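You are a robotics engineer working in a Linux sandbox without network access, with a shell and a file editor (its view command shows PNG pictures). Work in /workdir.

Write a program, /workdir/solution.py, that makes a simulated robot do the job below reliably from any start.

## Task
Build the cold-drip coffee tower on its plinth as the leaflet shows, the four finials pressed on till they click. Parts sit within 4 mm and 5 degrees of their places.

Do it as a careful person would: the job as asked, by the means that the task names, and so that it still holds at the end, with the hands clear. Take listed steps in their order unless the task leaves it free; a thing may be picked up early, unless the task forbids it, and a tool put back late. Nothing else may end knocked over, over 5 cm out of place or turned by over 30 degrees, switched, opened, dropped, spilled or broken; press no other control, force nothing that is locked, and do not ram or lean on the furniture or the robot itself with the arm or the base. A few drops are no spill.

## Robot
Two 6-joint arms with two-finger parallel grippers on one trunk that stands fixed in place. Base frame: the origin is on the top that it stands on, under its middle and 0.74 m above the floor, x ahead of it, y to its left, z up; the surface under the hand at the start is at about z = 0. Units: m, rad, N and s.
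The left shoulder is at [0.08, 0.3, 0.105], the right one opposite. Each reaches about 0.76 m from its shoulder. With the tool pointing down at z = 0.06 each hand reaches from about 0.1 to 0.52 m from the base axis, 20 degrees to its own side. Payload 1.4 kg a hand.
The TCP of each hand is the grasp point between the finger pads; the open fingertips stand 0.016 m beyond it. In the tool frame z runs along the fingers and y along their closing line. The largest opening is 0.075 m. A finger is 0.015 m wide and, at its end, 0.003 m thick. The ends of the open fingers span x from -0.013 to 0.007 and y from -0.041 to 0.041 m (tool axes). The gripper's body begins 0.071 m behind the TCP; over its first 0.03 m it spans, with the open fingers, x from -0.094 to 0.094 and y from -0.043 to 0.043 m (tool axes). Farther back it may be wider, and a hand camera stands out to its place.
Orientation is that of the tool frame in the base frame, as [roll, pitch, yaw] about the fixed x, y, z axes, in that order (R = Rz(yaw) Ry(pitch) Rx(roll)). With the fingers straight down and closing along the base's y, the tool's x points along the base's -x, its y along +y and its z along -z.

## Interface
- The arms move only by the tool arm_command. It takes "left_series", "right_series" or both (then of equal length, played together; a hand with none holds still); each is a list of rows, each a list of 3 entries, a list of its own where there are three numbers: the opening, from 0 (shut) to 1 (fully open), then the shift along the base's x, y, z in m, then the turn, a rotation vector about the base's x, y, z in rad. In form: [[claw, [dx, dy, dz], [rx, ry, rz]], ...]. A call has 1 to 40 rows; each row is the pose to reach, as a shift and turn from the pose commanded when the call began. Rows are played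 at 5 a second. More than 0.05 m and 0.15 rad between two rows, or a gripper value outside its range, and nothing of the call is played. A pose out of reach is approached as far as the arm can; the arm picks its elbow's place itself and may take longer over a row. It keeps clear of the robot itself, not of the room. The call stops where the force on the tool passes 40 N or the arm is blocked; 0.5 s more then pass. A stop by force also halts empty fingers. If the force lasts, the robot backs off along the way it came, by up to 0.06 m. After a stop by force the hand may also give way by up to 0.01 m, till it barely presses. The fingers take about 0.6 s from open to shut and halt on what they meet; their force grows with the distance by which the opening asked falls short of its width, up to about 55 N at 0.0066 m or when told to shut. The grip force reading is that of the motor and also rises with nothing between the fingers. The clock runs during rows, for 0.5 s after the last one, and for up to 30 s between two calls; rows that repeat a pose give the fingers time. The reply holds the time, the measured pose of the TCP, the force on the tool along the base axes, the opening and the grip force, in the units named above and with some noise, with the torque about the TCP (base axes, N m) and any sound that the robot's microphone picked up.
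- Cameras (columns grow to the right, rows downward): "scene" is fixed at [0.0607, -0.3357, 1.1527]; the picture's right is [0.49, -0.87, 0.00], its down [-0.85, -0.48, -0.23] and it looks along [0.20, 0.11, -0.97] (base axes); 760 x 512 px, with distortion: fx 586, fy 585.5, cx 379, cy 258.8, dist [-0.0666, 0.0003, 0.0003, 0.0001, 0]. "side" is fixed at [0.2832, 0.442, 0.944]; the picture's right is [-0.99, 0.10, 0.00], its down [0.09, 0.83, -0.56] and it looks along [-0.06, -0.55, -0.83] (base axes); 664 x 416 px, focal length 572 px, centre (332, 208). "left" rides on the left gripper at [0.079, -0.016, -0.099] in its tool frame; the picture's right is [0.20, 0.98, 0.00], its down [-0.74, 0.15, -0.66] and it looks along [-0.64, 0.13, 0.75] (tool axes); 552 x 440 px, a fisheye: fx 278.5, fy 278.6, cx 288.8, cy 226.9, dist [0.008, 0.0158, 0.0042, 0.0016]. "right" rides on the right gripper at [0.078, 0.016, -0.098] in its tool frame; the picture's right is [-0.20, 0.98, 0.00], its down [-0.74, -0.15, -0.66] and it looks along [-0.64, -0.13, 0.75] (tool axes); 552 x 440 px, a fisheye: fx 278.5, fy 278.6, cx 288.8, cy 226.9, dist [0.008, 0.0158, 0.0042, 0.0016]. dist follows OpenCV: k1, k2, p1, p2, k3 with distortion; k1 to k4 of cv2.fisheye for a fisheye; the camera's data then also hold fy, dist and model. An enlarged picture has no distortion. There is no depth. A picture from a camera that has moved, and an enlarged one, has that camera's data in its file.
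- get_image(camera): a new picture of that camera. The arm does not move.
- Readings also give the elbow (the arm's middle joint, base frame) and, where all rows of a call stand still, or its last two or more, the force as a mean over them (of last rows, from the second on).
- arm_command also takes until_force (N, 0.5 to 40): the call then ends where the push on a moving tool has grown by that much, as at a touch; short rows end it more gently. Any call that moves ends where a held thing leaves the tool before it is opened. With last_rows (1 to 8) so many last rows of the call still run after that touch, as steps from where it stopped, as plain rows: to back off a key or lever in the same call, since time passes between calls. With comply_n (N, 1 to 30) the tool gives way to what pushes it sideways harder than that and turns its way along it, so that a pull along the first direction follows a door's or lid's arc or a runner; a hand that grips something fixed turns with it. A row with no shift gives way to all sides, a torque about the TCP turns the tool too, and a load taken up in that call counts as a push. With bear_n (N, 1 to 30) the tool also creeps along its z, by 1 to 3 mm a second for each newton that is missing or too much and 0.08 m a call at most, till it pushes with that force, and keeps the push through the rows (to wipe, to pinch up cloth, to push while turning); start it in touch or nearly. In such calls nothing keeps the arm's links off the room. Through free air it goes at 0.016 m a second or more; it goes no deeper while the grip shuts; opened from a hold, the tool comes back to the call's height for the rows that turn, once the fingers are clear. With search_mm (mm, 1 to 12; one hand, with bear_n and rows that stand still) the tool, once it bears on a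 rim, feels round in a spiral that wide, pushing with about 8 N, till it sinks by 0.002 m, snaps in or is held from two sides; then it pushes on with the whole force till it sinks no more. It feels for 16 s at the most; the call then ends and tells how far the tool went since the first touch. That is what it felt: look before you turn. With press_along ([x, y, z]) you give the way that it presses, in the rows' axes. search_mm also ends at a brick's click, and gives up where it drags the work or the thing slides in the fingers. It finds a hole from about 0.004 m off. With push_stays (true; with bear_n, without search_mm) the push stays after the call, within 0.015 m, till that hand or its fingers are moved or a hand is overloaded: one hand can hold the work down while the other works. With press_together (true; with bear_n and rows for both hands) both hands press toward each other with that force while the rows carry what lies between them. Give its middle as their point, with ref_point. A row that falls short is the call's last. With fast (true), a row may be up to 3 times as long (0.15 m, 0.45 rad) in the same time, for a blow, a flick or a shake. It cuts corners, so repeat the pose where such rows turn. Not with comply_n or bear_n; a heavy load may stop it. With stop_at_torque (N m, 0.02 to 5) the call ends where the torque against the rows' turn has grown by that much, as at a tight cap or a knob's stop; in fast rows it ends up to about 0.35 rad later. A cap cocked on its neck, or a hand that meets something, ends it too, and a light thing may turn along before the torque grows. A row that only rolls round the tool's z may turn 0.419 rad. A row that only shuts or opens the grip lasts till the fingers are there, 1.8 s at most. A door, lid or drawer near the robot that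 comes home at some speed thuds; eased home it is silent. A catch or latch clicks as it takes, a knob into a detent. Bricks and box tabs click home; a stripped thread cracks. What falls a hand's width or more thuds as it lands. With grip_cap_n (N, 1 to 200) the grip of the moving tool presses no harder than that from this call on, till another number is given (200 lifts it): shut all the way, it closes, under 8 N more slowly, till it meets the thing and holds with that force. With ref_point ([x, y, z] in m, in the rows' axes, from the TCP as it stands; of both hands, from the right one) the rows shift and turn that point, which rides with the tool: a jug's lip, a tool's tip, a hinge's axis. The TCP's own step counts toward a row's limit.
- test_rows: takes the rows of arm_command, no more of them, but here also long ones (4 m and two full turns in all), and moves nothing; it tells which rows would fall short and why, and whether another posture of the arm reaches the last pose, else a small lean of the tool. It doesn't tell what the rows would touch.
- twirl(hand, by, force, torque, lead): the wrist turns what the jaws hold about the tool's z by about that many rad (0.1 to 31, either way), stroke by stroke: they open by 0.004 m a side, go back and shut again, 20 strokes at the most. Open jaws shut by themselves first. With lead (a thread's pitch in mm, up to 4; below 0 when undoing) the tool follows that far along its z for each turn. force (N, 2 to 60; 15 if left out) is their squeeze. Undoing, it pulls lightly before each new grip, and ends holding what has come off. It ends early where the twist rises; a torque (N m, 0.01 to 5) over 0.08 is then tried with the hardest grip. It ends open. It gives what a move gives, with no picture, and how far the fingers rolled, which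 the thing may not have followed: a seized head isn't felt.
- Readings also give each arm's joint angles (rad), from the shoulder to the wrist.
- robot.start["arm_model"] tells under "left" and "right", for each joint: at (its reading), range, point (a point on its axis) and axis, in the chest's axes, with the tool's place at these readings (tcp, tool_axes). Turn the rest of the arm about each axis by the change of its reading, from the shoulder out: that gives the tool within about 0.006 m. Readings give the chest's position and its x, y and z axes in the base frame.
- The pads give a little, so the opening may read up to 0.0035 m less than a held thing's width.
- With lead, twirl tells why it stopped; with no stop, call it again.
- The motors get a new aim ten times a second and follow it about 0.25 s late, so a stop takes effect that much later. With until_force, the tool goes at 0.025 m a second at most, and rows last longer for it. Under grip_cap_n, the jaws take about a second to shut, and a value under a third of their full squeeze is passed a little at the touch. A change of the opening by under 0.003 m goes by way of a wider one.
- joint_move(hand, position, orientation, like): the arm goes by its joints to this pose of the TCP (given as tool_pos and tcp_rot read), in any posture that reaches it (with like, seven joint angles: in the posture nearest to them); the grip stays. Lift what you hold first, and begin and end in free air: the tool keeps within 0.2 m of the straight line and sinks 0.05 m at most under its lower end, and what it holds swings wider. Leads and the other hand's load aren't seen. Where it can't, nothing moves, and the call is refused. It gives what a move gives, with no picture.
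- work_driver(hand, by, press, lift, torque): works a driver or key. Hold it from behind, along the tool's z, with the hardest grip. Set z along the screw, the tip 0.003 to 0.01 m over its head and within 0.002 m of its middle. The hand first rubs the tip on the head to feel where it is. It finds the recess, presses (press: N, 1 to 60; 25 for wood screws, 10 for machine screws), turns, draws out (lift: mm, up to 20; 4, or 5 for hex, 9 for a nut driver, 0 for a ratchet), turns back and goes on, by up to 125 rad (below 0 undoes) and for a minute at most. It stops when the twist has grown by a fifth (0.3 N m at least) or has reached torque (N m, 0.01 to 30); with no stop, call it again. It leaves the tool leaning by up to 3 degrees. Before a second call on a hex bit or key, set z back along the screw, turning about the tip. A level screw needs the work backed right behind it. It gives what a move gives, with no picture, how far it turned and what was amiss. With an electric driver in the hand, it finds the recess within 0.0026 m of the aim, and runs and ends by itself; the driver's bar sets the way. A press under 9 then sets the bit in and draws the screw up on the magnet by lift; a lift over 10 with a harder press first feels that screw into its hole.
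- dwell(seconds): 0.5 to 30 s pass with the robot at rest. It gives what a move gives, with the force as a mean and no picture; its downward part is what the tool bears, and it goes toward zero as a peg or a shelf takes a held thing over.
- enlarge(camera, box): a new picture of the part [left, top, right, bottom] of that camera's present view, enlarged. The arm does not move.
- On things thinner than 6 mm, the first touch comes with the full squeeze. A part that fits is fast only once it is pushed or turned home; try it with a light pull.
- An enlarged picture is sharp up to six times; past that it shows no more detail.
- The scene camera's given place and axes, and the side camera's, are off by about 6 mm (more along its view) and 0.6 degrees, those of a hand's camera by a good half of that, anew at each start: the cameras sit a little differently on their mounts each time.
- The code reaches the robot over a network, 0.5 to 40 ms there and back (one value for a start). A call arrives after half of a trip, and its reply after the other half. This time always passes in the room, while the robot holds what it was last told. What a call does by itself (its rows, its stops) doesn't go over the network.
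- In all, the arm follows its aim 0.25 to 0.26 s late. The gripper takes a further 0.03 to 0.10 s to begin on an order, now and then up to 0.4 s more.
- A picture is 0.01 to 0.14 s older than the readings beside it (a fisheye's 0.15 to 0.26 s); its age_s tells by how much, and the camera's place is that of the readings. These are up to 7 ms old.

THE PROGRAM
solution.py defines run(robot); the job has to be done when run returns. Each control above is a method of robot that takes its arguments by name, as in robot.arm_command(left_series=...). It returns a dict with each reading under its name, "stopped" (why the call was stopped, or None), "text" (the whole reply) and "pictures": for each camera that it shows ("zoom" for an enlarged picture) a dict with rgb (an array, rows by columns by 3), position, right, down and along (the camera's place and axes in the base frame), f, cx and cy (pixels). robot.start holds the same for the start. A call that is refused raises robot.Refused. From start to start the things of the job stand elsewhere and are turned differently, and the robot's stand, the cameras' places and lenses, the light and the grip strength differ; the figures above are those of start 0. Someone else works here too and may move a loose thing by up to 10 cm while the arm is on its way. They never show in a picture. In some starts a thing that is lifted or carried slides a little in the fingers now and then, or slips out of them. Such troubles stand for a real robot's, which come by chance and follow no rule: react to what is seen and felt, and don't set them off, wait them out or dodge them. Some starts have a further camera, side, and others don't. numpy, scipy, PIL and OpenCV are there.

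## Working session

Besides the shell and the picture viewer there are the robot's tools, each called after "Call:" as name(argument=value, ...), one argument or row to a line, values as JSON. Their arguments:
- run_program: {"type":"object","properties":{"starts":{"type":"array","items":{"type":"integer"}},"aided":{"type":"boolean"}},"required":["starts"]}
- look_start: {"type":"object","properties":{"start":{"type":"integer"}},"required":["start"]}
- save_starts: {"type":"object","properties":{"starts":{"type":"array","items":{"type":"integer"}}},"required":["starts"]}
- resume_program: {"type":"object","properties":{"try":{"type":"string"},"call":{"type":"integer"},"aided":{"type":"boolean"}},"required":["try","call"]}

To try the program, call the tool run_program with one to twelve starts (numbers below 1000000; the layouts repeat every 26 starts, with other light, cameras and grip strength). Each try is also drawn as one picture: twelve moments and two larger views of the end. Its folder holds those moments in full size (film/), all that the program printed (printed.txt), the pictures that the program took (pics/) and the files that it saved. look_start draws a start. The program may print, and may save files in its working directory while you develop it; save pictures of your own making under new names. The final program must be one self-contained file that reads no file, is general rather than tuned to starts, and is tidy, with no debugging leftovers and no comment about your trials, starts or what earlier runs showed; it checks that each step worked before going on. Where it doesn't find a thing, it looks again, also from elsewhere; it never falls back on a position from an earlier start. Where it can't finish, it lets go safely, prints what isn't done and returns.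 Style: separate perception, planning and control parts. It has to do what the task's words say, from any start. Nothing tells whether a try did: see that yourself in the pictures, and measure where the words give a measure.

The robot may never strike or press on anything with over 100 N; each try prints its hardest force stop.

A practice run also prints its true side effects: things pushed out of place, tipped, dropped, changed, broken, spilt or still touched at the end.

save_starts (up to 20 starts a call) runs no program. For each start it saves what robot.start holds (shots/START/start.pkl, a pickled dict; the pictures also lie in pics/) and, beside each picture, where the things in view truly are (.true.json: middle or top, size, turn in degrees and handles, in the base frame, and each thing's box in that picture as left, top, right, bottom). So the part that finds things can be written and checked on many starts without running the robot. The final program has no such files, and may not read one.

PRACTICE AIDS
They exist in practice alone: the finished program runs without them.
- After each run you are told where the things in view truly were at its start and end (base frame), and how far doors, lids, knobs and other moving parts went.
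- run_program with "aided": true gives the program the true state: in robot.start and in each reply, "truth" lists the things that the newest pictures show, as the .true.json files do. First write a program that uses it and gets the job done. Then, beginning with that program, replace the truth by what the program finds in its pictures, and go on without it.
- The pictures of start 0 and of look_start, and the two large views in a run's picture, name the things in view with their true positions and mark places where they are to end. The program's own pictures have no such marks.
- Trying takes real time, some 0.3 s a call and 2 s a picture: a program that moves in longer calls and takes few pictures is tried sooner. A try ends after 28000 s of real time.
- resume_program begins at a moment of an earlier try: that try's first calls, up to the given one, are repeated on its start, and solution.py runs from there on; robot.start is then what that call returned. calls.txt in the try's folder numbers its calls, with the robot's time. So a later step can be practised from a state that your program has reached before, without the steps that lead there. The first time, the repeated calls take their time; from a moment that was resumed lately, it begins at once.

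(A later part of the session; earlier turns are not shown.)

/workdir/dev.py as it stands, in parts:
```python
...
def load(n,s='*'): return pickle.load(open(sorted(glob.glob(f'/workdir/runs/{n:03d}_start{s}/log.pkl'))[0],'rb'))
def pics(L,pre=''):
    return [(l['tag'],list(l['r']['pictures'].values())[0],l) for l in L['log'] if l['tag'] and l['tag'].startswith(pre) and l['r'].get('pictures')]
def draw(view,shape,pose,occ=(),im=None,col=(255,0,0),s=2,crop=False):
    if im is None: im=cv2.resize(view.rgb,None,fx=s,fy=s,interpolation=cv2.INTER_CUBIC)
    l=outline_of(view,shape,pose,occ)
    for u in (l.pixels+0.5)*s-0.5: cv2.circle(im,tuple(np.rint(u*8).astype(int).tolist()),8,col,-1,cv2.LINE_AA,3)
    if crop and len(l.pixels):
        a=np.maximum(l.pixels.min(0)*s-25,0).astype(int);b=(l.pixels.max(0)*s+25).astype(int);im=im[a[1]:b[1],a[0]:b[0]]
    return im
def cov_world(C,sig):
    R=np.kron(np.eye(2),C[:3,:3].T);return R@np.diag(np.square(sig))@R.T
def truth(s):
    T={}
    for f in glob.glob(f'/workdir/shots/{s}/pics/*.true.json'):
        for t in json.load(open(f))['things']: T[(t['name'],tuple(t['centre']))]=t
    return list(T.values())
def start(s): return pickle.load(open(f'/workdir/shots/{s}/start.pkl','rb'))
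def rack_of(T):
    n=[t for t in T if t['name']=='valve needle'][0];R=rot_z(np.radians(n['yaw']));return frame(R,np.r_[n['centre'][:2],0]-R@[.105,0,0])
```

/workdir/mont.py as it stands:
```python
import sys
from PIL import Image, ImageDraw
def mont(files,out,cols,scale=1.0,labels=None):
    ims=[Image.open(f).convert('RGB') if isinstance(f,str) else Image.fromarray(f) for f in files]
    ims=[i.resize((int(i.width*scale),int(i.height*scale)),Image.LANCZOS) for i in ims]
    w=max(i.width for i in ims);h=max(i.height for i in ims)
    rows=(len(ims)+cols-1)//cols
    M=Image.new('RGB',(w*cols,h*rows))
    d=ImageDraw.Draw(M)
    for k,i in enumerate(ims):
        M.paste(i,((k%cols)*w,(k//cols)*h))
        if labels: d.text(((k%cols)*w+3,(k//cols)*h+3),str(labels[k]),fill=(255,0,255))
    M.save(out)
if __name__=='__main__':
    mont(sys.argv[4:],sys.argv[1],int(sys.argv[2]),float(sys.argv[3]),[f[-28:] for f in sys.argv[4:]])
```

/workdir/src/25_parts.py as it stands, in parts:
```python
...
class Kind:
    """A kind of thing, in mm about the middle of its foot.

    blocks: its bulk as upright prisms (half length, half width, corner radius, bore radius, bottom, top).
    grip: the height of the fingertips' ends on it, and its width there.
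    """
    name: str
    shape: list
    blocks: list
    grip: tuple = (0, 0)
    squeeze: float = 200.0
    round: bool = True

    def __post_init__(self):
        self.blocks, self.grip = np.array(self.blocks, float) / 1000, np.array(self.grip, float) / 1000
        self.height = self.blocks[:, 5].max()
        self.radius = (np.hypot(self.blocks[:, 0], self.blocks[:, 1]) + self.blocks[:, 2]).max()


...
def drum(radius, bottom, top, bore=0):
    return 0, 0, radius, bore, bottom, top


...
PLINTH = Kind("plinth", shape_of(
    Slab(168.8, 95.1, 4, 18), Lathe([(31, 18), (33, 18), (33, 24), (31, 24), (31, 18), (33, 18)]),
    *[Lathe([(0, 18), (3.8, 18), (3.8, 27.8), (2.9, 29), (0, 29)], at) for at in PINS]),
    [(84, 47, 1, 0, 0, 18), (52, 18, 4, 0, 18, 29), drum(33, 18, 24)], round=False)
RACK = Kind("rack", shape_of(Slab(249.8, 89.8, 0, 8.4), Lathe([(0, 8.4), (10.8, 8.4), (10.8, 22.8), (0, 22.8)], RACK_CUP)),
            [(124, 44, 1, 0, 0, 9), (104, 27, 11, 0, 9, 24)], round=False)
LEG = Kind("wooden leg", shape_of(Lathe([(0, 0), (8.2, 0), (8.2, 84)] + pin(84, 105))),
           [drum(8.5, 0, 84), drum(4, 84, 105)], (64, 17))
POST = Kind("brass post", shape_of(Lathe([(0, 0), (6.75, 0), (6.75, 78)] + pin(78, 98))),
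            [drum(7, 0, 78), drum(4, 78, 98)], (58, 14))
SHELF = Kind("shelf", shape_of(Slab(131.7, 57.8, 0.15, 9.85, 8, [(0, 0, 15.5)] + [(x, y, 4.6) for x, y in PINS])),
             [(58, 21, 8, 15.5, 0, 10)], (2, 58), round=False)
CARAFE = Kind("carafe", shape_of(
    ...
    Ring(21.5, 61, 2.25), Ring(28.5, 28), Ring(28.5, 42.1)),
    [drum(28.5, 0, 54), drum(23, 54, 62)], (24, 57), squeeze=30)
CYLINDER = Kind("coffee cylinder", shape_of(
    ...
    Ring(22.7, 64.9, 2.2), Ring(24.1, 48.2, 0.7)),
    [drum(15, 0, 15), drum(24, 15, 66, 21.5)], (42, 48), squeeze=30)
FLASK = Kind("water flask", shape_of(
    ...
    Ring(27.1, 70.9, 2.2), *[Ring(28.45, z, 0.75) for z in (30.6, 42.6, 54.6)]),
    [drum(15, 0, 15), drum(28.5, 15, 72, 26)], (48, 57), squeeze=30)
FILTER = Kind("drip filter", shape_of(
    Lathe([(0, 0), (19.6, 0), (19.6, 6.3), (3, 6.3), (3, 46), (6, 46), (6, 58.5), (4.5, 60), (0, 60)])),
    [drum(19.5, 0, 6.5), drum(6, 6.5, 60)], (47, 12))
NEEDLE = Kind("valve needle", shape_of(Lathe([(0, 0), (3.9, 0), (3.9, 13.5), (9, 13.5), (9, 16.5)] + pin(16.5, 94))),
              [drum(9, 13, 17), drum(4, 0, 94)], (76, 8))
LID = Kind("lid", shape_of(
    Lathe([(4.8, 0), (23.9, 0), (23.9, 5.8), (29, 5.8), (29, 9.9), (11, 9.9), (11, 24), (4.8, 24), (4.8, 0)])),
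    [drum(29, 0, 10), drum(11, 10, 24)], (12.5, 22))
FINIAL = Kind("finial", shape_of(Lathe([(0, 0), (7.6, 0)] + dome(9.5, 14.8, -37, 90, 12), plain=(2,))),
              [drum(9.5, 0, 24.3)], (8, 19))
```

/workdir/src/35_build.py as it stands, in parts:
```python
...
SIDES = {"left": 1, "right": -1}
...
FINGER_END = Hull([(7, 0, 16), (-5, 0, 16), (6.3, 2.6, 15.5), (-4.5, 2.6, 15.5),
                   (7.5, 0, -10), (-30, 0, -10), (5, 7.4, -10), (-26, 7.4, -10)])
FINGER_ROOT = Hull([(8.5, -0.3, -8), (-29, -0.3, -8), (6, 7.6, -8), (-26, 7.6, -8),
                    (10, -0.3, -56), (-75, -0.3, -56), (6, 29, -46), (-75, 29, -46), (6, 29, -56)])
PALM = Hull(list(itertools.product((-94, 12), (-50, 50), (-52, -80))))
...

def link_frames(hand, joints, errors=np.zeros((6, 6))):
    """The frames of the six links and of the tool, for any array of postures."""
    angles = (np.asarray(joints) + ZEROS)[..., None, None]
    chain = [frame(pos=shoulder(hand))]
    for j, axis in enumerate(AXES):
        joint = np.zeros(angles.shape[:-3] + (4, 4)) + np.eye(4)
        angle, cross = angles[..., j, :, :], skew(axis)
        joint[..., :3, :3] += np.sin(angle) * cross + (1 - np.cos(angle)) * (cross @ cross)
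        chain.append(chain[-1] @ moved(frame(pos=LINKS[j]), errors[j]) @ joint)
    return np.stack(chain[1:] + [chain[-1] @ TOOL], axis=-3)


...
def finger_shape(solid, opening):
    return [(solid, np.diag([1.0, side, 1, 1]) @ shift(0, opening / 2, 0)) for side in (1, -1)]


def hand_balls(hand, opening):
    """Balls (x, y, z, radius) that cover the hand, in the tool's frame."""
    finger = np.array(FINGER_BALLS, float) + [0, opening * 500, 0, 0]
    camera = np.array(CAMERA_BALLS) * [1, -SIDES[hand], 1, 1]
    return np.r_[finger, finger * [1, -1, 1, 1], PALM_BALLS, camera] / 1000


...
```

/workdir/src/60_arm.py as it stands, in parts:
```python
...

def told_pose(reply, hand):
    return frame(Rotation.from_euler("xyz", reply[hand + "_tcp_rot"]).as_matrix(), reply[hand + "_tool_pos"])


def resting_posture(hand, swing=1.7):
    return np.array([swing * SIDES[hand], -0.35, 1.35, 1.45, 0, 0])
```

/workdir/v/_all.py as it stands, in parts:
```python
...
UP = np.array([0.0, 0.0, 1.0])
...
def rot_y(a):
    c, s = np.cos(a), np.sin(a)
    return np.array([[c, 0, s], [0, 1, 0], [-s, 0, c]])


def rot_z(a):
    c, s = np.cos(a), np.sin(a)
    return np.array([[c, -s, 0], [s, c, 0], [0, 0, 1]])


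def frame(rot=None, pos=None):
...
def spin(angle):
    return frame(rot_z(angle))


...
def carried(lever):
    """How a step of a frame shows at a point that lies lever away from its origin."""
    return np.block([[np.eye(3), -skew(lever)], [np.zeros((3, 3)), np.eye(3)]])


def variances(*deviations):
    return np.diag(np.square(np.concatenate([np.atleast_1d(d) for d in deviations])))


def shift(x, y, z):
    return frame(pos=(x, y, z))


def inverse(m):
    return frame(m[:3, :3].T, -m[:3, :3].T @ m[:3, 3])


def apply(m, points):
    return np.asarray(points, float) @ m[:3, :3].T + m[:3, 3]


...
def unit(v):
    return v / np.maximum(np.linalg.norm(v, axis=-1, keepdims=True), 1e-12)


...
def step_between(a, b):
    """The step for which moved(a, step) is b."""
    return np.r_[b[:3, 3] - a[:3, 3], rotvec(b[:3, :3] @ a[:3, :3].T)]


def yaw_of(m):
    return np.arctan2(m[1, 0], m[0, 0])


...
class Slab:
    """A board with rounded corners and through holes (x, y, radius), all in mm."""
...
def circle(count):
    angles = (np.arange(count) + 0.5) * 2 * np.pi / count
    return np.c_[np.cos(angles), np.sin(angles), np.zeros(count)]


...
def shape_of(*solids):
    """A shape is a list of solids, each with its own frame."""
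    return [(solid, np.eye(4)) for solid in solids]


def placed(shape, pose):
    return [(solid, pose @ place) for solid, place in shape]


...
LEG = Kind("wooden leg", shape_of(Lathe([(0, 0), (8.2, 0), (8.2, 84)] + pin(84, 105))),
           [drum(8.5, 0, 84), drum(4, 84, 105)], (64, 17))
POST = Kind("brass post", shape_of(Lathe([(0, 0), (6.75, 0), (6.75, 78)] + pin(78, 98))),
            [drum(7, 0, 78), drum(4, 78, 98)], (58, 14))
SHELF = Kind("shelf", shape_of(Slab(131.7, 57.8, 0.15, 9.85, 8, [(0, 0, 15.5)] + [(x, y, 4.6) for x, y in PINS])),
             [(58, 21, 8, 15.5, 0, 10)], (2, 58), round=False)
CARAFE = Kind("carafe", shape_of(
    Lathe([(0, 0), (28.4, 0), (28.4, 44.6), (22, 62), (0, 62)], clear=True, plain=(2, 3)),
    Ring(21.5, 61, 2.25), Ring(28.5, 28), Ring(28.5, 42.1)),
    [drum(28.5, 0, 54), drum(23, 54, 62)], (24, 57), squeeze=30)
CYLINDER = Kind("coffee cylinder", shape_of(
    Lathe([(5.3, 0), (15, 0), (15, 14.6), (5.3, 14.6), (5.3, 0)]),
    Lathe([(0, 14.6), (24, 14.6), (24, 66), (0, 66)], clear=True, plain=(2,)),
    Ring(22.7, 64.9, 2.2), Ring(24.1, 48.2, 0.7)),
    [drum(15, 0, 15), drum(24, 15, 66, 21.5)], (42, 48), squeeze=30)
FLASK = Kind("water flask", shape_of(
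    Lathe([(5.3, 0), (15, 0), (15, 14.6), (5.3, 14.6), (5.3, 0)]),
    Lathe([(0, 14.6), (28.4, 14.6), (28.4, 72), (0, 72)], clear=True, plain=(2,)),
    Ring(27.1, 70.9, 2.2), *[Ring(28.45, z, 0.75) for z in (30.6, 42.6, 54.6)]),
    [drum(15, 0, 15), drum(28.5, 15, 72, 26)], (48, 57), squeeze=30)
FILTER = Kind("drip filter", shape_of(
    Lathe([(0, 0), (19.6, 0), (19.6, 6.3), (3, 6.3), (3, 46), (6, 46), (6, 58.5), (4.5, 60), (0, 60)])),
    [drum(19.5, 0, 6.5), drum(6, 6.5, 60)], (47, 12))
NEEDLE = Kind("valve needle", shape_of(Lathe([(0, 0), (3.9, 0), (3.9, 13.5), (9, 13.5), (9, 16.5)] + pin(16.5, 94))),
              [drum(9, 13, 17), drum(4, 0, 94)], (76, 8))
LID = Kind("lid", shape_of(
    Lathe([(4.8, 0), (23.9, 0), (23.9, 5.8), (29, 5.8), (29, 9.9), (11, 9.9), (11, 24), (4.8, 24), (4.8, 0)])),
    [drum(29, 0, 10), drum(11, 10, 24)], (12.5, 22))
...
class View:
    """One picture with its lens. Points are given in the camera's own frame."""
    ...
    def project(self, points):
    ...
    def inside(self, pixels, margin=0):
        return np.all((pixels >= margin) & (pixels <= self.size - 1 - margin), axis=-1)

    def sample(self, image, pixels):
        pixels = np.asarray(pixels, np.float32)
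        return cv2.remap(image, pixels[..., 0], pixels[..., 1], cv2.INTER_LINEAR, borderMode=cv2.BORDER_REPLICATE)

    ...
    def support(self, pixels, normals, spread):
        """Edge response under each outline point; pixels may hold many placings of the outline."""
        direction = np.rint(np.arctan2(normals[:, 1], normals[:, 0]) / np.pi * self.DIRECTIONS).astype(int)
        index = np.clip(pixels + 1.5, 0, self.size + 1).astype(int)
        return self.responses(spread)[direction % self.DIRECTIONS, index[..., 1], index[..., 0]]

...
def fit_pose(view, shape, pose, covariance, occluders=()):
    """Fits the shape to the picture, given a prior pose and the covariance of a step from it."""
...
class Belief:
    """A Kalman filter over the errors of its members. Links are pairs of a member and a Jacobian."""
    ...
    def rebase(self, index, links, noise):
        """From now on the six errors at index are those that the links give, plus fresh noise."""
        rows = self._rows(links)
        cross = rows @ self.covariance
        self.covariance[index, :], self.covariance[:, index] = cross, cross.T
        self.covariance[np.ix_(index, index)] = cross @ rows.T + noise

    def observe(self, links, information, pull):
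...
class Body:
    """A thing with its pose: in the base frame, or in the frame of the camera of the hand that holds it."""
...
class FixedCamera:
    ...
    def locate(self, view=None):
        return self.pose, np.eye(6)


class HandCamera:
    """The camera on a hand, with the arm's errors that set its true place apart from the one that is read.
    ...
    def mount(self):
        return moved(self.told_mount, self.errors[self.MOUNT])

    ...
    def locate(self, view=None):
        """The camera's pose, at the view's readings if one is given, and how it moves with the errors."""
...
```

View /workdir/v/a.png

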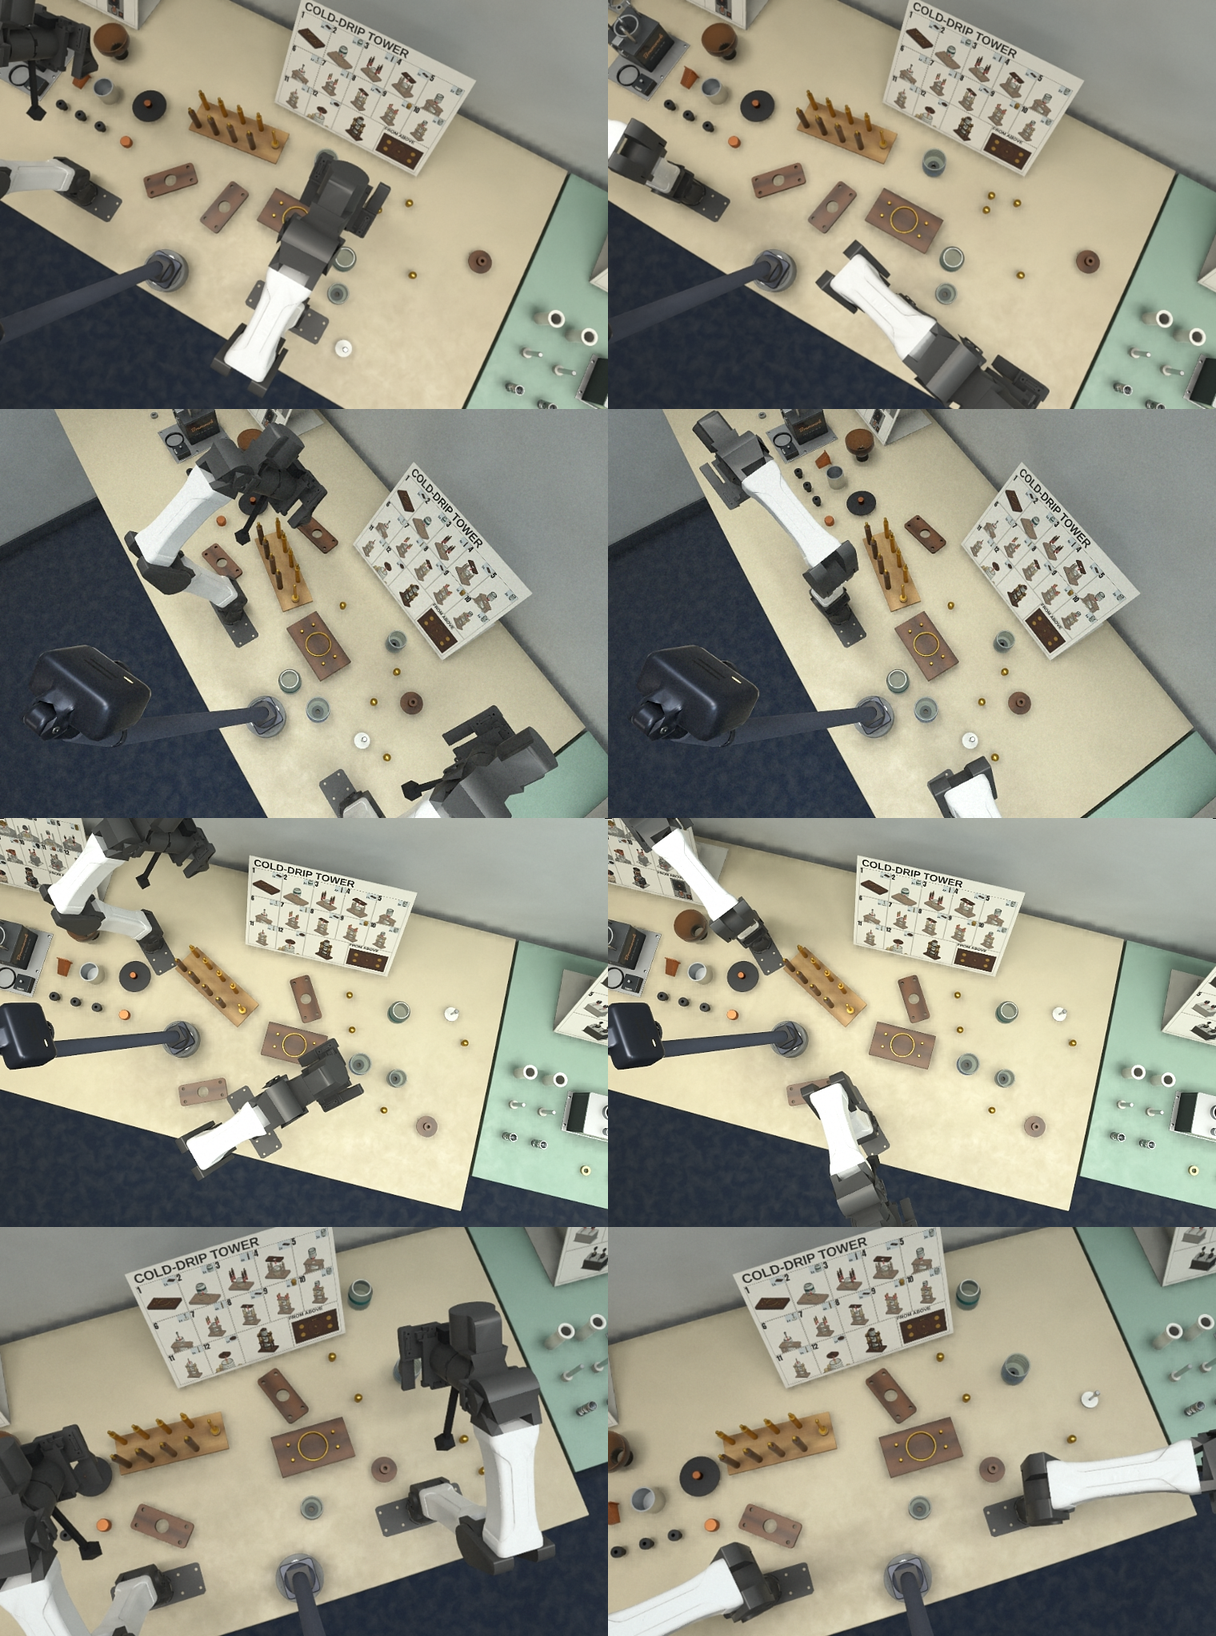

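```bash
cd /workdir
cat >> dev.py <<'E'
SURV=[(8,0),(8,3),(8,9),(9,1),(9,2),(9,5),(9,7),(9,10),(9,12)]
KN={'wooden leg':LEG,'brass post':POST,'tower shelf':SHELF,'carafe':CARAFE,'narrow coffee cylinder':CYLINDER,'wide water flask':FLASK,'drip filter':FILTER,'valve needle':NEEDLE,'flask lid':LID}
def tpose(t): return frame(rot_z(np.radians(t['yaw'])),[*t['centre'][:2],t['foot_top_z'][0]])
E
cat > g7.py <<'E'
from dev import *
ims=[]
for r,s in SURV[:9:2]+[SURV[5]]:
    L=load(r,s);v=View(pics(L,'scene 1.7')[0][1])
    g=np.stack(np.meshgrid(np.arange(.8,-.2,-.003),np.arange(.65,-.85,-.003),[0.01],indexing='ij'),-1)[:,:,0]
    u=v.project(apply(inverse(v.told_pose),g.reshape(-1,3))).reshape(g.shape[:2]+(2,))
    lg=np.log(v.sample(v.rgb,u).astype(np.float32)+8);ins=v.inside(u)
    m=ins&(g[...,0]>.05)&(g[...,0]<.45)&(np.abs(g[...,1]+.1)<.4);t=np.median(lg[m],0);d=lg-t
    c=np.stack([d[...,1],d[...,0]-d[...,1],d[...,1]-d[...,2]],-1)
    o=np.exp(t).round().tolist();T=truth(s)
    for k in ('tower shelf','carafe','narrow coffee cylinder','wide water flask','drip filter','flask lid'):
        th=[x for x in T if x['name']==k]
        if not th: continue
        K=KN[k];P=tpose(th[0]);f=fit_pose(v,K.shape,inverse(v.told_pose)@P,cov_world(v.told_pose,[.012,.012,.001,.002,.002,.02]))
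        pts=np.r_[circle(20)*K.radius*.3,circle(20)*K.radius*.6]+[0,0,K.height*.3]
        if K is SHELF: pts=np.r_[circle(20)*.012+[.035,0,.01],circle(20)*.012+[-.035,0,.01]]
        x=np.log(v.sample(v.rgb,v.project(apply(f.pose,pts))[None]).astype(np.float32)[0]+8)-t;x=np.median(x,0)
        o.append('%s %.2f,%.2f,%.2f q%.1f'%(k.split()[-1][:3],x[1],x[0]-x[1],x[1]-x[2],f.quality))
    print(s,*o)
    ims.append((np.clip(np.stack([c[...,1]*1.5+.4,c[...,0]*.4+.7,c[...,2]*1+.4],-1),0,1)*255*ins[...,None]).astype(np.uint8))
mont(ims,'v/a.png',3,1)
E
python3 g7.py
```

```text
0 205.0 193.0 163.0 she -0.50,0.14,-0.02 q0.8 car -0.25,-0.06,-0.03 q0.9 cyl -0.55,-0.09,-0.09 q0.9 fla -0.69,-0.12,-0.09 q0.6 fil -0.49,-0.02,-0.03 q0.2 lid -0.84,0.18,0.01 q0.9
9 237.0 228.0 192.0 she -0.68,0.21,0.05 q0.8 car -0.30,-0.07,-0.03 q0.9 cyl -0.57,-0.09,-0.12 q0.9 fla -0.49,-0.09,-0.10 q0.9 fil 0.10,-0.05,-0.11 q0.8 lid -0.42,0.05,-0.06 q0.8
2 225.0 216.0 191.0 she -0.53,0.12,-0.01 q0.7 car -0.39,-0.15,-0.04 q0.9 cyl -0.23,-0.05,-0.12 q0.2 fla 0.19,-0.04,-0.12 q0.1 fil 0.08,-0.05,-0.10 q0.8 lid -0.83,0.12,0.00 q0.5
7 222.0 212.0 179.0 she -0.43,0.12,-0.04 q0.6 car -0.49,-0.14,-0.05 q0.8 cyl -0.79,-0.11,-0.10 q0.7 fla -0.72,-0.14,-0.15 q0.5 fil 0.11,-0.05,-0.11 q0.8 lid -0.73,-0.06,-0.14 q0.2
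12 175.0 177.0 164.0 she -0.48,0.13,-0.03 q0.8 car 0.28,-0.05,-0.12 q0.2 cyl -0.75,-0.13,-0.08 q0.6 fla -0.68,-0.13,-0.16 q0.5 fil 0.12,-0.05,-0.10 q0.8 lid -1.22,-0.06,-0.15 q0.1
5 203.0 194.0 167.0 she -0.72,0.22,0.08 q0.8 car -0.53,-0.14,-0.04 q0.8 cyl -0.55,-0.09,-0.10 q0.9 fla -0.71,-0.13,-0.13 q0.5 fil 0.16,-0.06,-0.12 q0.7 lid -0.64,0.10,-0.04 q0.8
```

View /workdir/v/a.png

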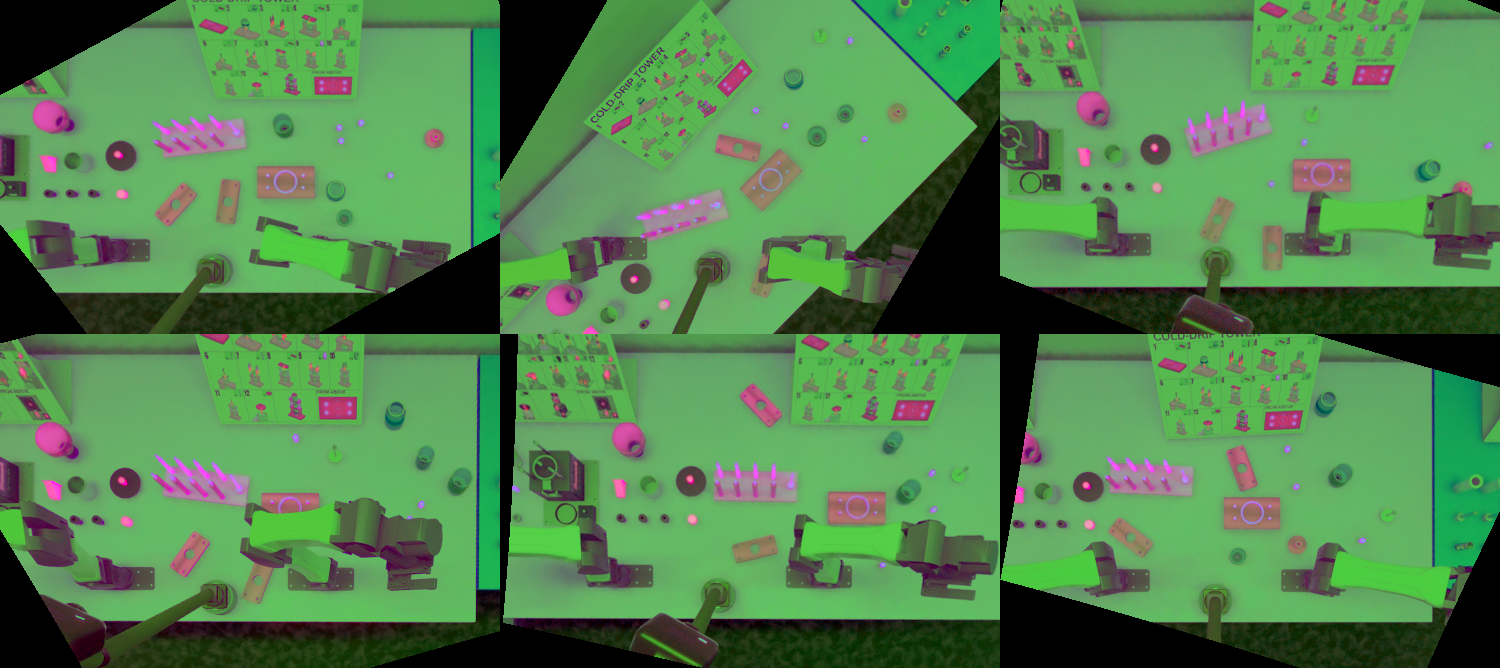

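```bash
cd /workdir && cat > src/42_spot.py <<'E'
# ---------------------------------------------------------------- perception: spotting things on the table by colour

def ramp(x, low, high):
    return np.clip((x - low) / (high - low), 0, 1).astype(np.float32)


class TopView:
    """A picture laid out flat on the table, with each spot's likeness to the colours of the kit."""
    CELL = 0.003
    GRID = np.stack(np.meshgrid(np.arange(-0.3, 0.85, CELL), np.arange(-0.95, 0.8, CELL), indexing="ij"), axis=-1)

    def __init__(self, view, camera_pose):
        self.view, self.camera_pose = view, camera_pose
        self.logs = np.log(cv2.GaussianBlur(view.rgb, (0, 0), 0.7).astype(np.float32) + 8)
        x, y = np.moveaxis(self.GRID, -1, 0)
        colours, seen = self._laid_out(0.0)
        middle = colours[seen & (x > 0.05) & (x < 0.5) & (np.abs(y + 0.1) < 0.5)]
        self.table = np.median(middle[middle[:, 0] >= np.median(middle[:, 0]) - 0.2], axis=0) if len(middle) else 0.0

    def _laid_out(self, height):
        points = np.concatenate([self.GRID, np.full(self.GRID.shape[:2] + (1,), height)], axis=2)
        points = apply(inverse(self.camera_pose), points)
        pixels = self.view.project(points.reshape(-1, 3)).reshape(self.GRID.shape)
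        return self.view.sample(self.logs, pixels), self.view.inside(pixels) & (points[..., 2] > 0.02)

    def likeness(self, height):
        colours, seen = self._laid_out(height)
        red, light, blue = np.moveaxis(colours - self.table, -1, 0)
        warm, yellow = red - light, light - blue
        maps = {"table": ramp(-np.abs(warm), -0.07, -0.04) * ramp(-np.abs(yellow - 0.02), -0.12, -0.07) * ramp(light, -0.6, -0.4),
                "dark wood": ramp(warm, 0.0, 0.06) * ramp(-light, 0.12, 0.3) * ramp(-yellow, -0.4, -0.25),
                "light wood": ramp(warm, 0.05, 0.12) * ramp(yellow, 0.03, 0.12),
                "brass": ramp(yellow, 0.25, 0.6) * ramp(-warm, -0.55, -0.4),
                "glass": ramp(-warm, 0.01, 0.05) * ramp(-light, 0.05, 0.2) * ramp(light, -1.5, -1.1),
                "white": ramp(-yellow, 0.03, 0.08) * ramp(light, -0.15, 0.0)}
        return {name: likeness * seen for name, likeness in maps.items()}

    def spots(self, kind, count):
        """The likeliest poses of a thing that stands on the table: its colour within its footprint, table around."""
        colour, height, half_x, half_y, radius = kind.patch
        maps, half = self.likeness(height / 1000), np.array([half_x, half_y]) / 1000
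        reach = int((np.hypot(*half) + radius / 1000 + 0.03) / self.CELL)
        offsets = np.stack(np.mgrid[-reach:reach + 1, -reach:reach + 1], axis=-1) * self.CELL
        yaws, scores = np.arange(0, np.pi, np.pi / 30 if half_x else np.pi), []
        for yaw in yaws:
            gap = np.linalg.norm(np.maximum(np.abs(offsets @ rot_z(yaw)[:2, :2]) - half, 0), axis=2) - radius / 1000
            inner, outer = (np.float32(m / m.sum()) for m in (gap <= 0, (gap > 0.008) & (gap < 0.022)))
            scores.append(cv2.filter2D(maps[colour], -1, inner - 0.6 * outer)
                          * (0.25 + 0.75 * cv2.filter2D(maps["table"], -1, outer)))
        best, turned, found = np.max(scores, axis=0), np.argmax(scores, axis=0), []
        while len(found) < count and best.max() > 0.13:
            cell = np.unravel_index(best.argmax(), best.shape)
            found.append((float(best[cell]), frame(rot_z(yaws[turned[cell]]), np.r_[self.GRID[cell], 0])))
            best[np.linalg.norm(self.GRID - self.GRID[cell], axis=2) < max(1.2 * kind.radius, 0.018)] = 0
        return found
E
python3 - <<'E'
s=open('/workdir/src/25_parts.py').read()
s=s.replace('''    grip: the height''','''    patch: how it looks from above (colour, height, half length, half width, corner radius).
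    grip: the height''').replace('''    blocks: list
''','''    blocks: list
    patch: tuple = ()
''')
s=s.replace('drum(33, 18, 24)], round=False)','drum(33, 18, 24)], ("dark wood", 16, 82, 45, 2), round=False)')
s=s.replace('(104, 27, 11, 0, 9, 24)], round=False)','(104, 27, 11, 0, 9, 24)], ("light wood", 9, 122, 42, 2), round=False)')
s=s.replace('(64, 17))','grip=(64, 17))').replace('(58, 14))','grip=(58, 14))').replace('(76, 8))','grip=(76, 8))')
s=s.replace('(2, 58), round','("dark wood", 9, 57, 20, 8), (2, 58), round')
s=s.replace('(24, 57), sq','("glass", 32, 0, 0, 28), (24, 57), sq').replace('(42, 48), sq','("glass", 38, 0, 0, 24), (42, 48), sq').replace('(48, 57), sq','("glass", 42, 0, 0, 28), (48, 57), sq')
s=s.replace('(47, 12))','("white", 6, 0, 0, 18), (47, 12))').replace('(12.5, 22))','("dark wood", 10, 0, 0, 28), (12.5, 22))').replace('(8, 19))','("brass", 14, 0, 0, 8), (8, 19))')
open('/workdir/src/25_parts.py','w').write(s)
E
cat > g8.py <<'E'
from dev import *
ims=[]
for r,s in SURV:
    L=load(r,s);T=truth(s);o=[]
    for tag in ('scene 1.7','scene 0.0'):
        v=View(pics(L,tag)[0][1]);t0=time.time();top=TopView(v,v.told_pose);o=[]
        for K,n in ((PLINTH,1),(RACK,1),(SHELF,2),(FLASK,3),(FILTER,1),(LID,1),(FINIAL,4)):
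            tr=[t['centre'][:2] for t in T if KN[t['name']] is K or (K is FLASK and KN[t['name']] in(CARAFE,CYLINDER))]
            if K is RACK: tr=[rack_of(T)[:2,3]]
            o.append(K.name[-5:]+':'+','.join('%d%s'%(sc*100,'*' if tr and np.linalg.norm(np.array(tr)-P[:2,3],axis=1).min()<.035 else '') for sc,P in top.spots(K,n+2)))
        print(s,*o)
print(time.time()-t0)
E
python3 g8.py
```

```text
0 linth:94,64,52 rack:86*,33,25 shelf:93*,92*,58,53 flask:94*,87*,87,79*,60 ilter:61,51,50 lid:99*,77,77 inial:87,79,78,70,58,52
0 linth:65,50,48 rack:86*,28,23 shelf:94*,91*,57,55 flask:83,79*,62,59,53* ilter:99*,64,52 lid:99*,78,77 inial:86,75,57,52,51,51
3 linth:94,63,59 rack:92*,31,31 shelf:95*,58,53,51 flask:99*,92*,89*,73,57 ilter:95*,61,50 lid:99*,73,73 inial:91,87,81,74,66,47
3 linth:93,59,43 rack:91*,31,21 shelf:76*,74*,59,53 flask:96*,89*,81*,60,55 ilter:97*,66,55 lid:99*,76,73 inial:94,92,82,77,65,46
9 linth:96,64,46 rack:92*,27,24 shelf:94*,58,53,53 flask:97*,97*,82*,68,51 ilter:87*,53,53 lid:95*,77,76 inial:87,83,79,75,57,39
9 linth:66,66,46 rack:91*,24,21 shelf:93*,88*,57,53 flask:96*,88*,85*,69,51 ilter:88*,63,52 lid:91*,79,79 inial:87,82,80,78,56,38
1 linth:88,53,52 rack:82*,48,29 shelf:95*,91*,55,53 flask:91*,90*,77,57,48 ilter:62,52,49 lid:99*,76,76 inial:88,83,83,80,64,53
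1 linth:92,54,52 rack:82*,30,25 shelf:95*,92*,54,53 flask:97*,91*,55,54,44 ilter:88*,66,54 lid:99*,76,75 inial:87,84,63,54,43,42
2 linth:90,65,48 rack:88*,27,23 shelf:89*,81*,55,52 flask:83*,80,52,48,45 ilter:89*,66,55 lid:79,77,75 inial:81,70,59,49,48,46
2 linth:84,65,44 rack:88*,23,23 shelf:89*,80*,54,50 flask:88*,86,80*,52,51 ilter:92*,71,58 lid:99*,80,77 inial:83,71,58,50,49,47
5 linth:93,64,46 rack:87*,23,19 shelf:92*,92*,56,52 flask:86*,84,81*,74*,61 ilter:87*,66,53 lid:99*,79,79 inial:87,81,81,61,52,52
5 linth:93,65,47 rack:86*,20,16 shelf:93*,92*,56,52 flask:81*,72*,61,52*,50 ilter:68,54,54 lid:99*,78,78 inial:89,85,78,60,52,52
7 linth:54,53,53 rack:78*,32,24 shelf:95*,68*,50,49 flask:89*,81,78*,75*,55 ilter:88*,63,49 lid:77,71,71 inial:92,85,67,58,56,54
7 linth:60,52,46 rack:81*,24,24 shelf:95*,91*,56,48 flask:89*,79,78*,75*,57 ilter:65,49,49 lid:99*,78,77 inial:88,87,86,67,58,56
10 linth:97,57,53 rack:80*,61,28 shelf:95*,95*,65,54 flask:96*,96*,88*,72,58 ilter:86*,64,58 lid:86*,77,76 inial:70,67,59,56,55,53
10 linth:96,56,50 rack:80*,29,21 shelf:95*,95*,66,54 flask:88*,57,55,43,42 ilter:83*,61,57 lid:94*,77,76 inial:73,69,64,63,59,56
12 linth:80,64,54 rack:88*,29,23 shelf:95*,90*,55,49 flask:88*,83,80*,62,48 ilter:90*,67,56 lid:79,78,71 inial:77,69,65,62,50,49
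12 linth:64,53,46 rack:88*,30,25 shelf:95*,90*,60,49 flask:88,80*,77*,62,60 ilter:92*,60,55 lid:99*,80,80 inial:79,72,70,62,50,49
2.9991555213928223
```

```bash
cd /workdir && cat > src/44_world.py <<'E'
# ---------------------------------------------------------------- perception: keeping track of the things

def corners_of(kind):
    """Corners of the boxes round a thing's blocks."""
    return np.array([(x * (half_x + corner), y * (half_y + corner), z) for half_x, half_y, corner, _, *levels in kind.blocks
                     for x, y, z in itertools.product((-1, 1), (-1, 1), levels)])


def on_table(slide, twist=0.0):
    """Covariance of the pose of a thing that stands flat."""
    return variances([slide, slide, 0.0002, 0.001, 0.001, twist])


class World:
    """The cameras and the things, and the ways to learn about them from pictures."""
    GOOD_FIT = 0.5

    def __init__(self, robot):
        self.robot, self.belief, self.bodies, self.clutter = robot, Belief(), [], []
        views = {name: View(picture) for name, picture in robot.start["pictures"].items()}
        self.hands = {hand: HandCamera(self.belief, hand, views[hand], told_pose(robot.start, hand)) for hand in SIDES}
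        self.fixed = [FixedCamera(self.belief, name, views[name]) for name in ("scene", "side") if name in views]

    def of_kind(self, kind):
        return [body for body in self.bodies if body.kind is kind]

    def pose_of(self, body):
        return body.holder.locate()[0] @ body.pose if body.holder else body.pose

    def obstacles(self, *skipped):
        return [(body.pose, body.kind.blocks) for body in self.bodies
                if body not in skipped and not body.holder] + self.clutter

    def add(self, kind, pose, covariance):
        self.bodies.append(Body(self.belief, kind, pose, covariance))
        return self.bodies[-1]

    def rest_on(self, body, support, pose, covariance):
        """Takes the body to stand at this pose, which is known relative to its support."""
        body.pose, body.holder = pose, None
        self.belief.rebase(body.index, [(support, carried(pose[:3, 3] - support.pose[:3, 3]))], covariance)

    def doubt(self, body, covariance):
        self.belief.rebase(body.index, [(body, np.eye(6))], covariance)

    def take(self, body, camera):
        body.pose, links = self.sighting(camera, body)
        body.holder = camera
        self.belief.rebase(body.index, links, np.zeros((6, 6)))

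    def leave(self, body):
        pose, slopes = body.holder.locate()
        body.pose, rot = pose @ body.pose, pose[:3, :3]
        links = [(body, block_diag(rot, rot)), (body.holder, carried(body.pose[:3, 3] - pose[:3, 3]) @ slopes)]
        body.holder = None
        self.belief.rebase(body.index, links, np.zeros((6, 6)))

    def sighting(self, camera, body, view=None):
        """The body's pose in the camera's frame, and the links that this depends on."""
        if body.holder is camera:
            return body.pose, [(body, np.eye(6))]
        pose, slopes = camera.locate(view)
        back = block_diag(pose[:3, :3].T, pose[:3, :3].T)
        lever = carried(body.pose[:3, 3] - pose[:3, 3])
        return inverse(pose) @ body.pose, [(body, back), (camera, -back @ lever @ slopes)]

    def picture(self, camera):
        return View(self.robot.get_image(camera=camera.name)["pictures"][camera.name])

    def zoom(self, camera, points, margin):
        """An enlarged picture round points given in the camera's frame, or None if they are out of view."""
        lens = camera.lens
        pixels = lens.project(points)[points[:, 2] > 0.02]
        if not lens.inside(np.r_[pixels, pixels.mean(axis=0, keepdims=True)] if len(pixels) else pixels, 10).any():
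            return None
        margin = margin * lens.focal[0] / np.linalg.norm(points.mean(axis=0))
        low, high = np.maximum(pixels.min(axis=0) - margin, 0), np.minimum(pixels.max(axis=0) + margin, lens.size)
        size = lens.size * np.clip(((high - low) / lens.size).max(), 1 / 6, 1)
        if size[0] > 0.6 * lens.size[0]:
            return self.picture(camera)
        corner = np.clip((low + high - size) / 2, 0, lens.size - size)
        box = np.r_[corner, corner + size].astype(int).tolist()
        return View(self.robot.enlarge(camera=camera.name, box=box)["pictures"]["zoom"])

    def occluders(self, camera, view, kind, pose, skipped=()):
        """The solids, in the camera's frame, that may hide a thing at this pose."""
        solids = placed(hand_shape(camera.opening), inverse(camera.mount)) if camera.name in SIDES else []
        middle = apply(pose, kind.height / 2 * UP)
        for body in self.bodies:
            if body not in skipped and body.holder in (None, camera):
                other = self.sighting(camera, body, view)[0] if body.holder else inverse(camera.locate(view)[0]) @ body.pose
                centre = apply(other, body.kind.height / 2 * UP)
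                reach = sum(np.hypot(k.radius, k.height / 2) / np.linalg.norm(c)
                            for k, c in ((kind, middle), (body.kind, centre)))
                if np.linalg.norm(unit(centre) - unit(middle)) < 1.2 * reach:
                    solids += placed(body.kind.shape, other)
        return solids

    def absorb(self, fit, prior, links, trust=1.0):
        """Takes in a fit, no further than the shapes are known: least of all in depth and for small outlines."""
        middle = fit.points.mean(axis=0)
        extent, ray = 2 * np.sqrt(np.mean(np.sum((fit.points - middle) ** 2, axis=1))), unit(middle)
        floor = block_diag(np.eye(3) + np.outer(ray, ray) * (middle @ middle) / extent ** 2, np.eye(3) * 2 / extent ** 2)
        lever = carried(fit.pose[:3, 3] - middle)
        damping = np.linalg.inv(np.eye(6) + fit.information @ lever @ floor @ lever.T * (0.0002 / trust) ** 2)
        pull = fit.information @ step_between(prior, fit.pose) + fit.pull
        self.belief.observe(links, damping @ fit.information, damping @ pull)

    def fit(self, camera, view, body, riders=()):
        """Fits the body, together with the riders that stand on it, to a picture."""
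        prior, links = self.sighting(camera, body, view)
        shape = body.kind.shape + [solid for rider in riders
                                   for solid in placed(rider.kind.shape, inverse(body.pose) @ rider.pose)]
        axis = prior[:3, 2] * body.kind.round
        spread = 2 * self.belief.spread(links) + block_diag(np.eye(3) * 0.0004 ** 2, (np.eye(3) - np.outer(axis, axis)) * 0.004 ** 2)
        occluders = self.occluders(camera, view, body.kind, prior, [body, *riders])
        return fit_pose(view, shape, prior, spread, occluders), prior, links

    def measure(self, camera, body, riders=()):
        """Looks at a body and takes in what is seen. Returns the share of its edges that were found, None if unseen."""
        prior, links = self.sighting(camera, body)
        points = np.concatenate([apply(prior @ inverse(body.pose) @ b.pose, corners_of(b.kind)) for b in (body, *riders)])
        view = self.zoom(camera, points, 0.003 + 2.5 * np.sqrt(np.linalg.eigvalsh(self.belief.spread(links)[:3, :3]).max()))
        if view is None:
            return None
        fit, prior, links = self.fit(camera, view, body, riders)
        if len(fit.points) < 30:
            return None
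        if fit.quality > self.GOOD_FIT:
            self.absorb(fit, prior, links, 0.3 if riders else 1.0)
        return fit.quality

    def measure_fingers(self, camera):
        """Finds where the camera sits on its hand from the fingertips that it sees."""
        prior, shape = inverse(camera.mount), finger_shape(FINGER_END, camera.opening)
        tips = apply(prior, [(0, y * (camera.opening / 2 + 0.006), z) for y in (-1, 1) for z in (-0.008, 0.018)])
        view = self.zoom(camera, tips, 0.01)
        slopes = -block_diag(prior[:3, :3], prior[:3, :3]) @ carried(-camera.mount[:3, 3])
        links = [(camera, slopes @ np.eye(len(camera.errors))[camera.MOUNT])]
        spread = 2 * self.belief.spread(links) + variances([0.0004] * 3, [0.002] * 3)
        fit = fit_pose(view, shape, prior, spread, placed(finger_shape(FINGER_ROOT, camera.opening), prior))
        if fit.quality > 0.7:
            self.absorb(fit, prior, links)
        return fit.quality > 0.7
E
python3 - <<'E'
s=open('/workdir/src/60_arm.py').read()
t='''def told_pose(reply, hand):
    return frame(Rotation.from_euler("xyz", reply[hand + "_tcp_rot"]).as_matrix(), reply[hand + "_tool_pos"])


'''
s=s.replace(t,'');open('/workdir/src/60_arm.py','w').write(s)
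s=open('/workdir/src/35_build.py').read()
s=s.replace('def link_frames(',t+'def link_frames(').replace('def hand_balls(','''def hand_shape(opening):
    return finger_shape(FINGER_END, opening) + finger_shape(FINGER_ROOT, opening) + shape_of(PALM)


def hand_balls(''')
open('/workdir/src/35_build.py','w').write(s)
E
cat >> dev.py <<'E'
class FakeSurvey:
    def __init__(s,r,n): s.L=load(r,n);s.start=s.L['start'];s.n=0
    def get_image(s,camera): return {'pictures':{camera:pics(s.L,'scene 1.7' if camera=='scene' else 'side')[0][1]}}
    def enlarge(s,camera,box):
        s.n+=1;c=np.array(box).reshape(2,2).mean(0);T=pics(s.L,'tile')
        t,p,l=min(T,key=lambda x:np.abs((np.array(x[2]['args']['box']).reshape(2,2).mean(0)-c)/[111,75]).max())
        tb=np.array(l['args']['box']).reshape(2,2);k=760/222;b=(np.array(box).reshape(2,2)-tb[0])*k
        if np.abs((tb.mean(0)-c)/[111,75]).max()>.8: return {'pictures':{'zoom':pics(s.L,'scene 1.7')[0][1]}}
        b=np.clip(b,0,[760,511]).astype(int);return {'pictures':{'zoom':{**p,'rgb':p['rgb'][b[0,1]:b[1,1],b[0,0]:b[1,0]],'cx':p['cx']-b[0,0],'cy':p['cy']-b[0,1]}}}
E
cat > g9.py <<'E'
from dev import *
PL={}
for r,s in SURV:
    R=FakeSurvey(r,s);w=World(R);cam=w.fixed[0];v=w.picture(cam);top=TopView(v,cam.pose);T=truth(s);o=[];C=cam.pose
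    def q(K,P,z):
        return fit_pose(z,K.shape,inverse(C)@P,cov_world(C,[.006,.006,.005,.008,.008,0 if K.round else .05]))
    for K,n in ((PLINTH,1),(FLASK,4),(FILTER,2),(LID,2),(FINIAL,6)):
        o.append('|'+K.name[-4:])
        for sc,P in top.spots(K,n):
            z=w.zoom(cam,apply(inverse(C)@P,corners_of(K)),.015)
            tr=[t['name'].split()[-1][:2] for t in T if np.linalg.norm(np.array(t['centre'][:2])-P[:2,3])<.035]
            F=[q(k,P,z) for k in ((CARAFE,CYLINDER,FLASK) if K is FLASK else (K,))]
            o.append(''.join(tr[:1])+'/'.join('%d'%(f.quality*100) for f in F)+('' if z.focal[0]>900 else 'u'))
            if K is PLINTH: PL[s]=C@F[0].pose
    print(s,*o)
pickle.dump(PL,open('v/pl.pkl','wb'))
E
python3 g9.py
```

```text
0 |inth 90 |lask fl65/58/85 ca97/49/62 37/32/18 cy44/87/34 |lter 20 17 |lid li96 sh13 |nial 95 95 95 100 56 po61
3 |inth 86 |lask fl59/54/76 ca97/46/57 cy42/82/28 50/48/26u |lter fi94 19 |lid li96 19 |nial 95 96 100 100 49 po51
9 |inth 97 |lask fl64/66/80 ca99/47/63 cy50/93/41 46/46/32u |lter fi90 11 |lid li94 16 |nial 100 95 100 0 72 po72
1 |inth 96 |lask cy39/83/30 ca95/36/45 51/34/19u 11/9/10 |lter 16 22 |lid li93 sh19 |nial 100 96 100 100 35 33
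2 |inth 89 |lask ca93/31/46 37/36/23 12/10/9 16/8/7 |lter fi83 24 |lid 14 sh19 |nial 70u 94 100 51 100 55
5 |inth 92 |lask fl65/42/80 38/38/24u ca90/38/41 cy44/88/33 |lter fi88 18 |lid li96 18u |nial 96 91 97 po62 po67 po72
7 |inth le22 |lask cy44/91/34 34/28/15 ca93/42/45 fl69/41/86 |lter fi89 21 |lid sh15 18 |nial 93 100 52 64 56 56
10 |inth 88 |lask ca96/48/55 fl67/62/87 cy49/88/40 56/50/31u |lter fi89 22 |lid li91 18 |nial 0 100 31 po51 po34 94
12 |inth 86 |lask cy39/86/33 44/32/24 fl69/43/80 18/9/9 |lter fi85 25 |lid 15 sh15 |nial 90u 94 97 0 90 59
```

```bash
cd /workdir && cat > g10.py <<'E'
from shapefit import *
from scipy.optimize import least_squares
PL=pickle.load(open('v/pl.pkl','rb'))
v=View(pics(load(8,9),'scene 1.7')[0][1]);uv=np.array([(312,46),(520,92),(491,197),(309,157)])
def cor(w,h,a): return np.array([(h*np.sin(a),w/2,h*np.cos(a)),(h*np.sin(a),-w/2,h*np.cos(a)),(0,-w/2,0),(0,w/2,0)])
r=least_squares(lambda x:(v.project(apply(inverse(v.told_pose)@frame(rot_z(x[2]),[x[0],x[1],0]),cor(*x[3:])))-uv).ravel(),[.45,0,.7,.4,.28,.4]);print(r.x,np.abs(r.fun).max())
def make(p):
    a=np.radians(p['a']);return [(Slab(p['h'],p['w'],-.1,.1),frame(rot_y(a-np.pi/2))@shift(p['h']/2000,0,0))]
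par=dict(w=r.x[3]*1000,h=r.x[4]*1000,a=np.degrees(r.x[5]));ims=[];views=[]
for run,s in SURV:
    if s==7: continue
    L=load(run,s);v=View(pics(L,'scene 1.7')[0][1]);C=v.told_pose;B=PL[s]@spin(np.pi/2)
    if B[0,0]<0: B=B@spin(np.pi)
    f=fit_pose(v,make(par),inverse(C)@B@shift(.26,0,0),cov_world(C,[.04,.04,.004,.005,.005,.1]))
    f=fit_pose(v,make(par),f.pose,cov_world(C,[.01,.01,.004,.005,.005,.03]))
    D=inverse(B)@C@f.pose;print(s,round(f.quality,2),D[:3,3],np.degrees(yaw_of(D)).round(1),np.degrees(yaw_of(C@f.pose)).round(1),B[:2,3])
    ims.append(draw(v,make(par),f.pose,crop=True,s=1.3))
mont(ims,'v/a.png',4,.8)
E
python3 g10.py
```

```text
[0.4484 0.0223 0.8225 0.4307 0.2824 0.606 ] 2.7232858250720824
0 0.81 [ 0.2659  0.0038 -0.0047] 0.3 0.2 [ 0.2522 -0.2077]
3 0.81 [0.2685 0.0044 0.006 ] 0.2 0.2 [0.2187 0.0959]
9 0.89 [ 0.2568  0.0031 -0.0057] 1.0 46.3 [ 0.2615 -0.1624]
1 0.82 [0.2706 0.0078 0.0037] -0.5 -0.8 [ 0.2576 -0.0027]
2 0.83 [ 0.2728 -0.0042  0.0035] -0.1 -0.1 [ 0.2738 -0.3128]
5 0.79 [ 0.2499  0.0478 -0.0011] 3.3 3.3 [ 0.2641 -0.1046]
10 0.85 [ 0.2704 -0.0115  0.0076] -0.3 -0.5 [0.2618 0.0331]
12 0.82 [ 0.2677 -0.019   0.001 ] -0.1 -0.4 [ 0.277 -0.417]
```

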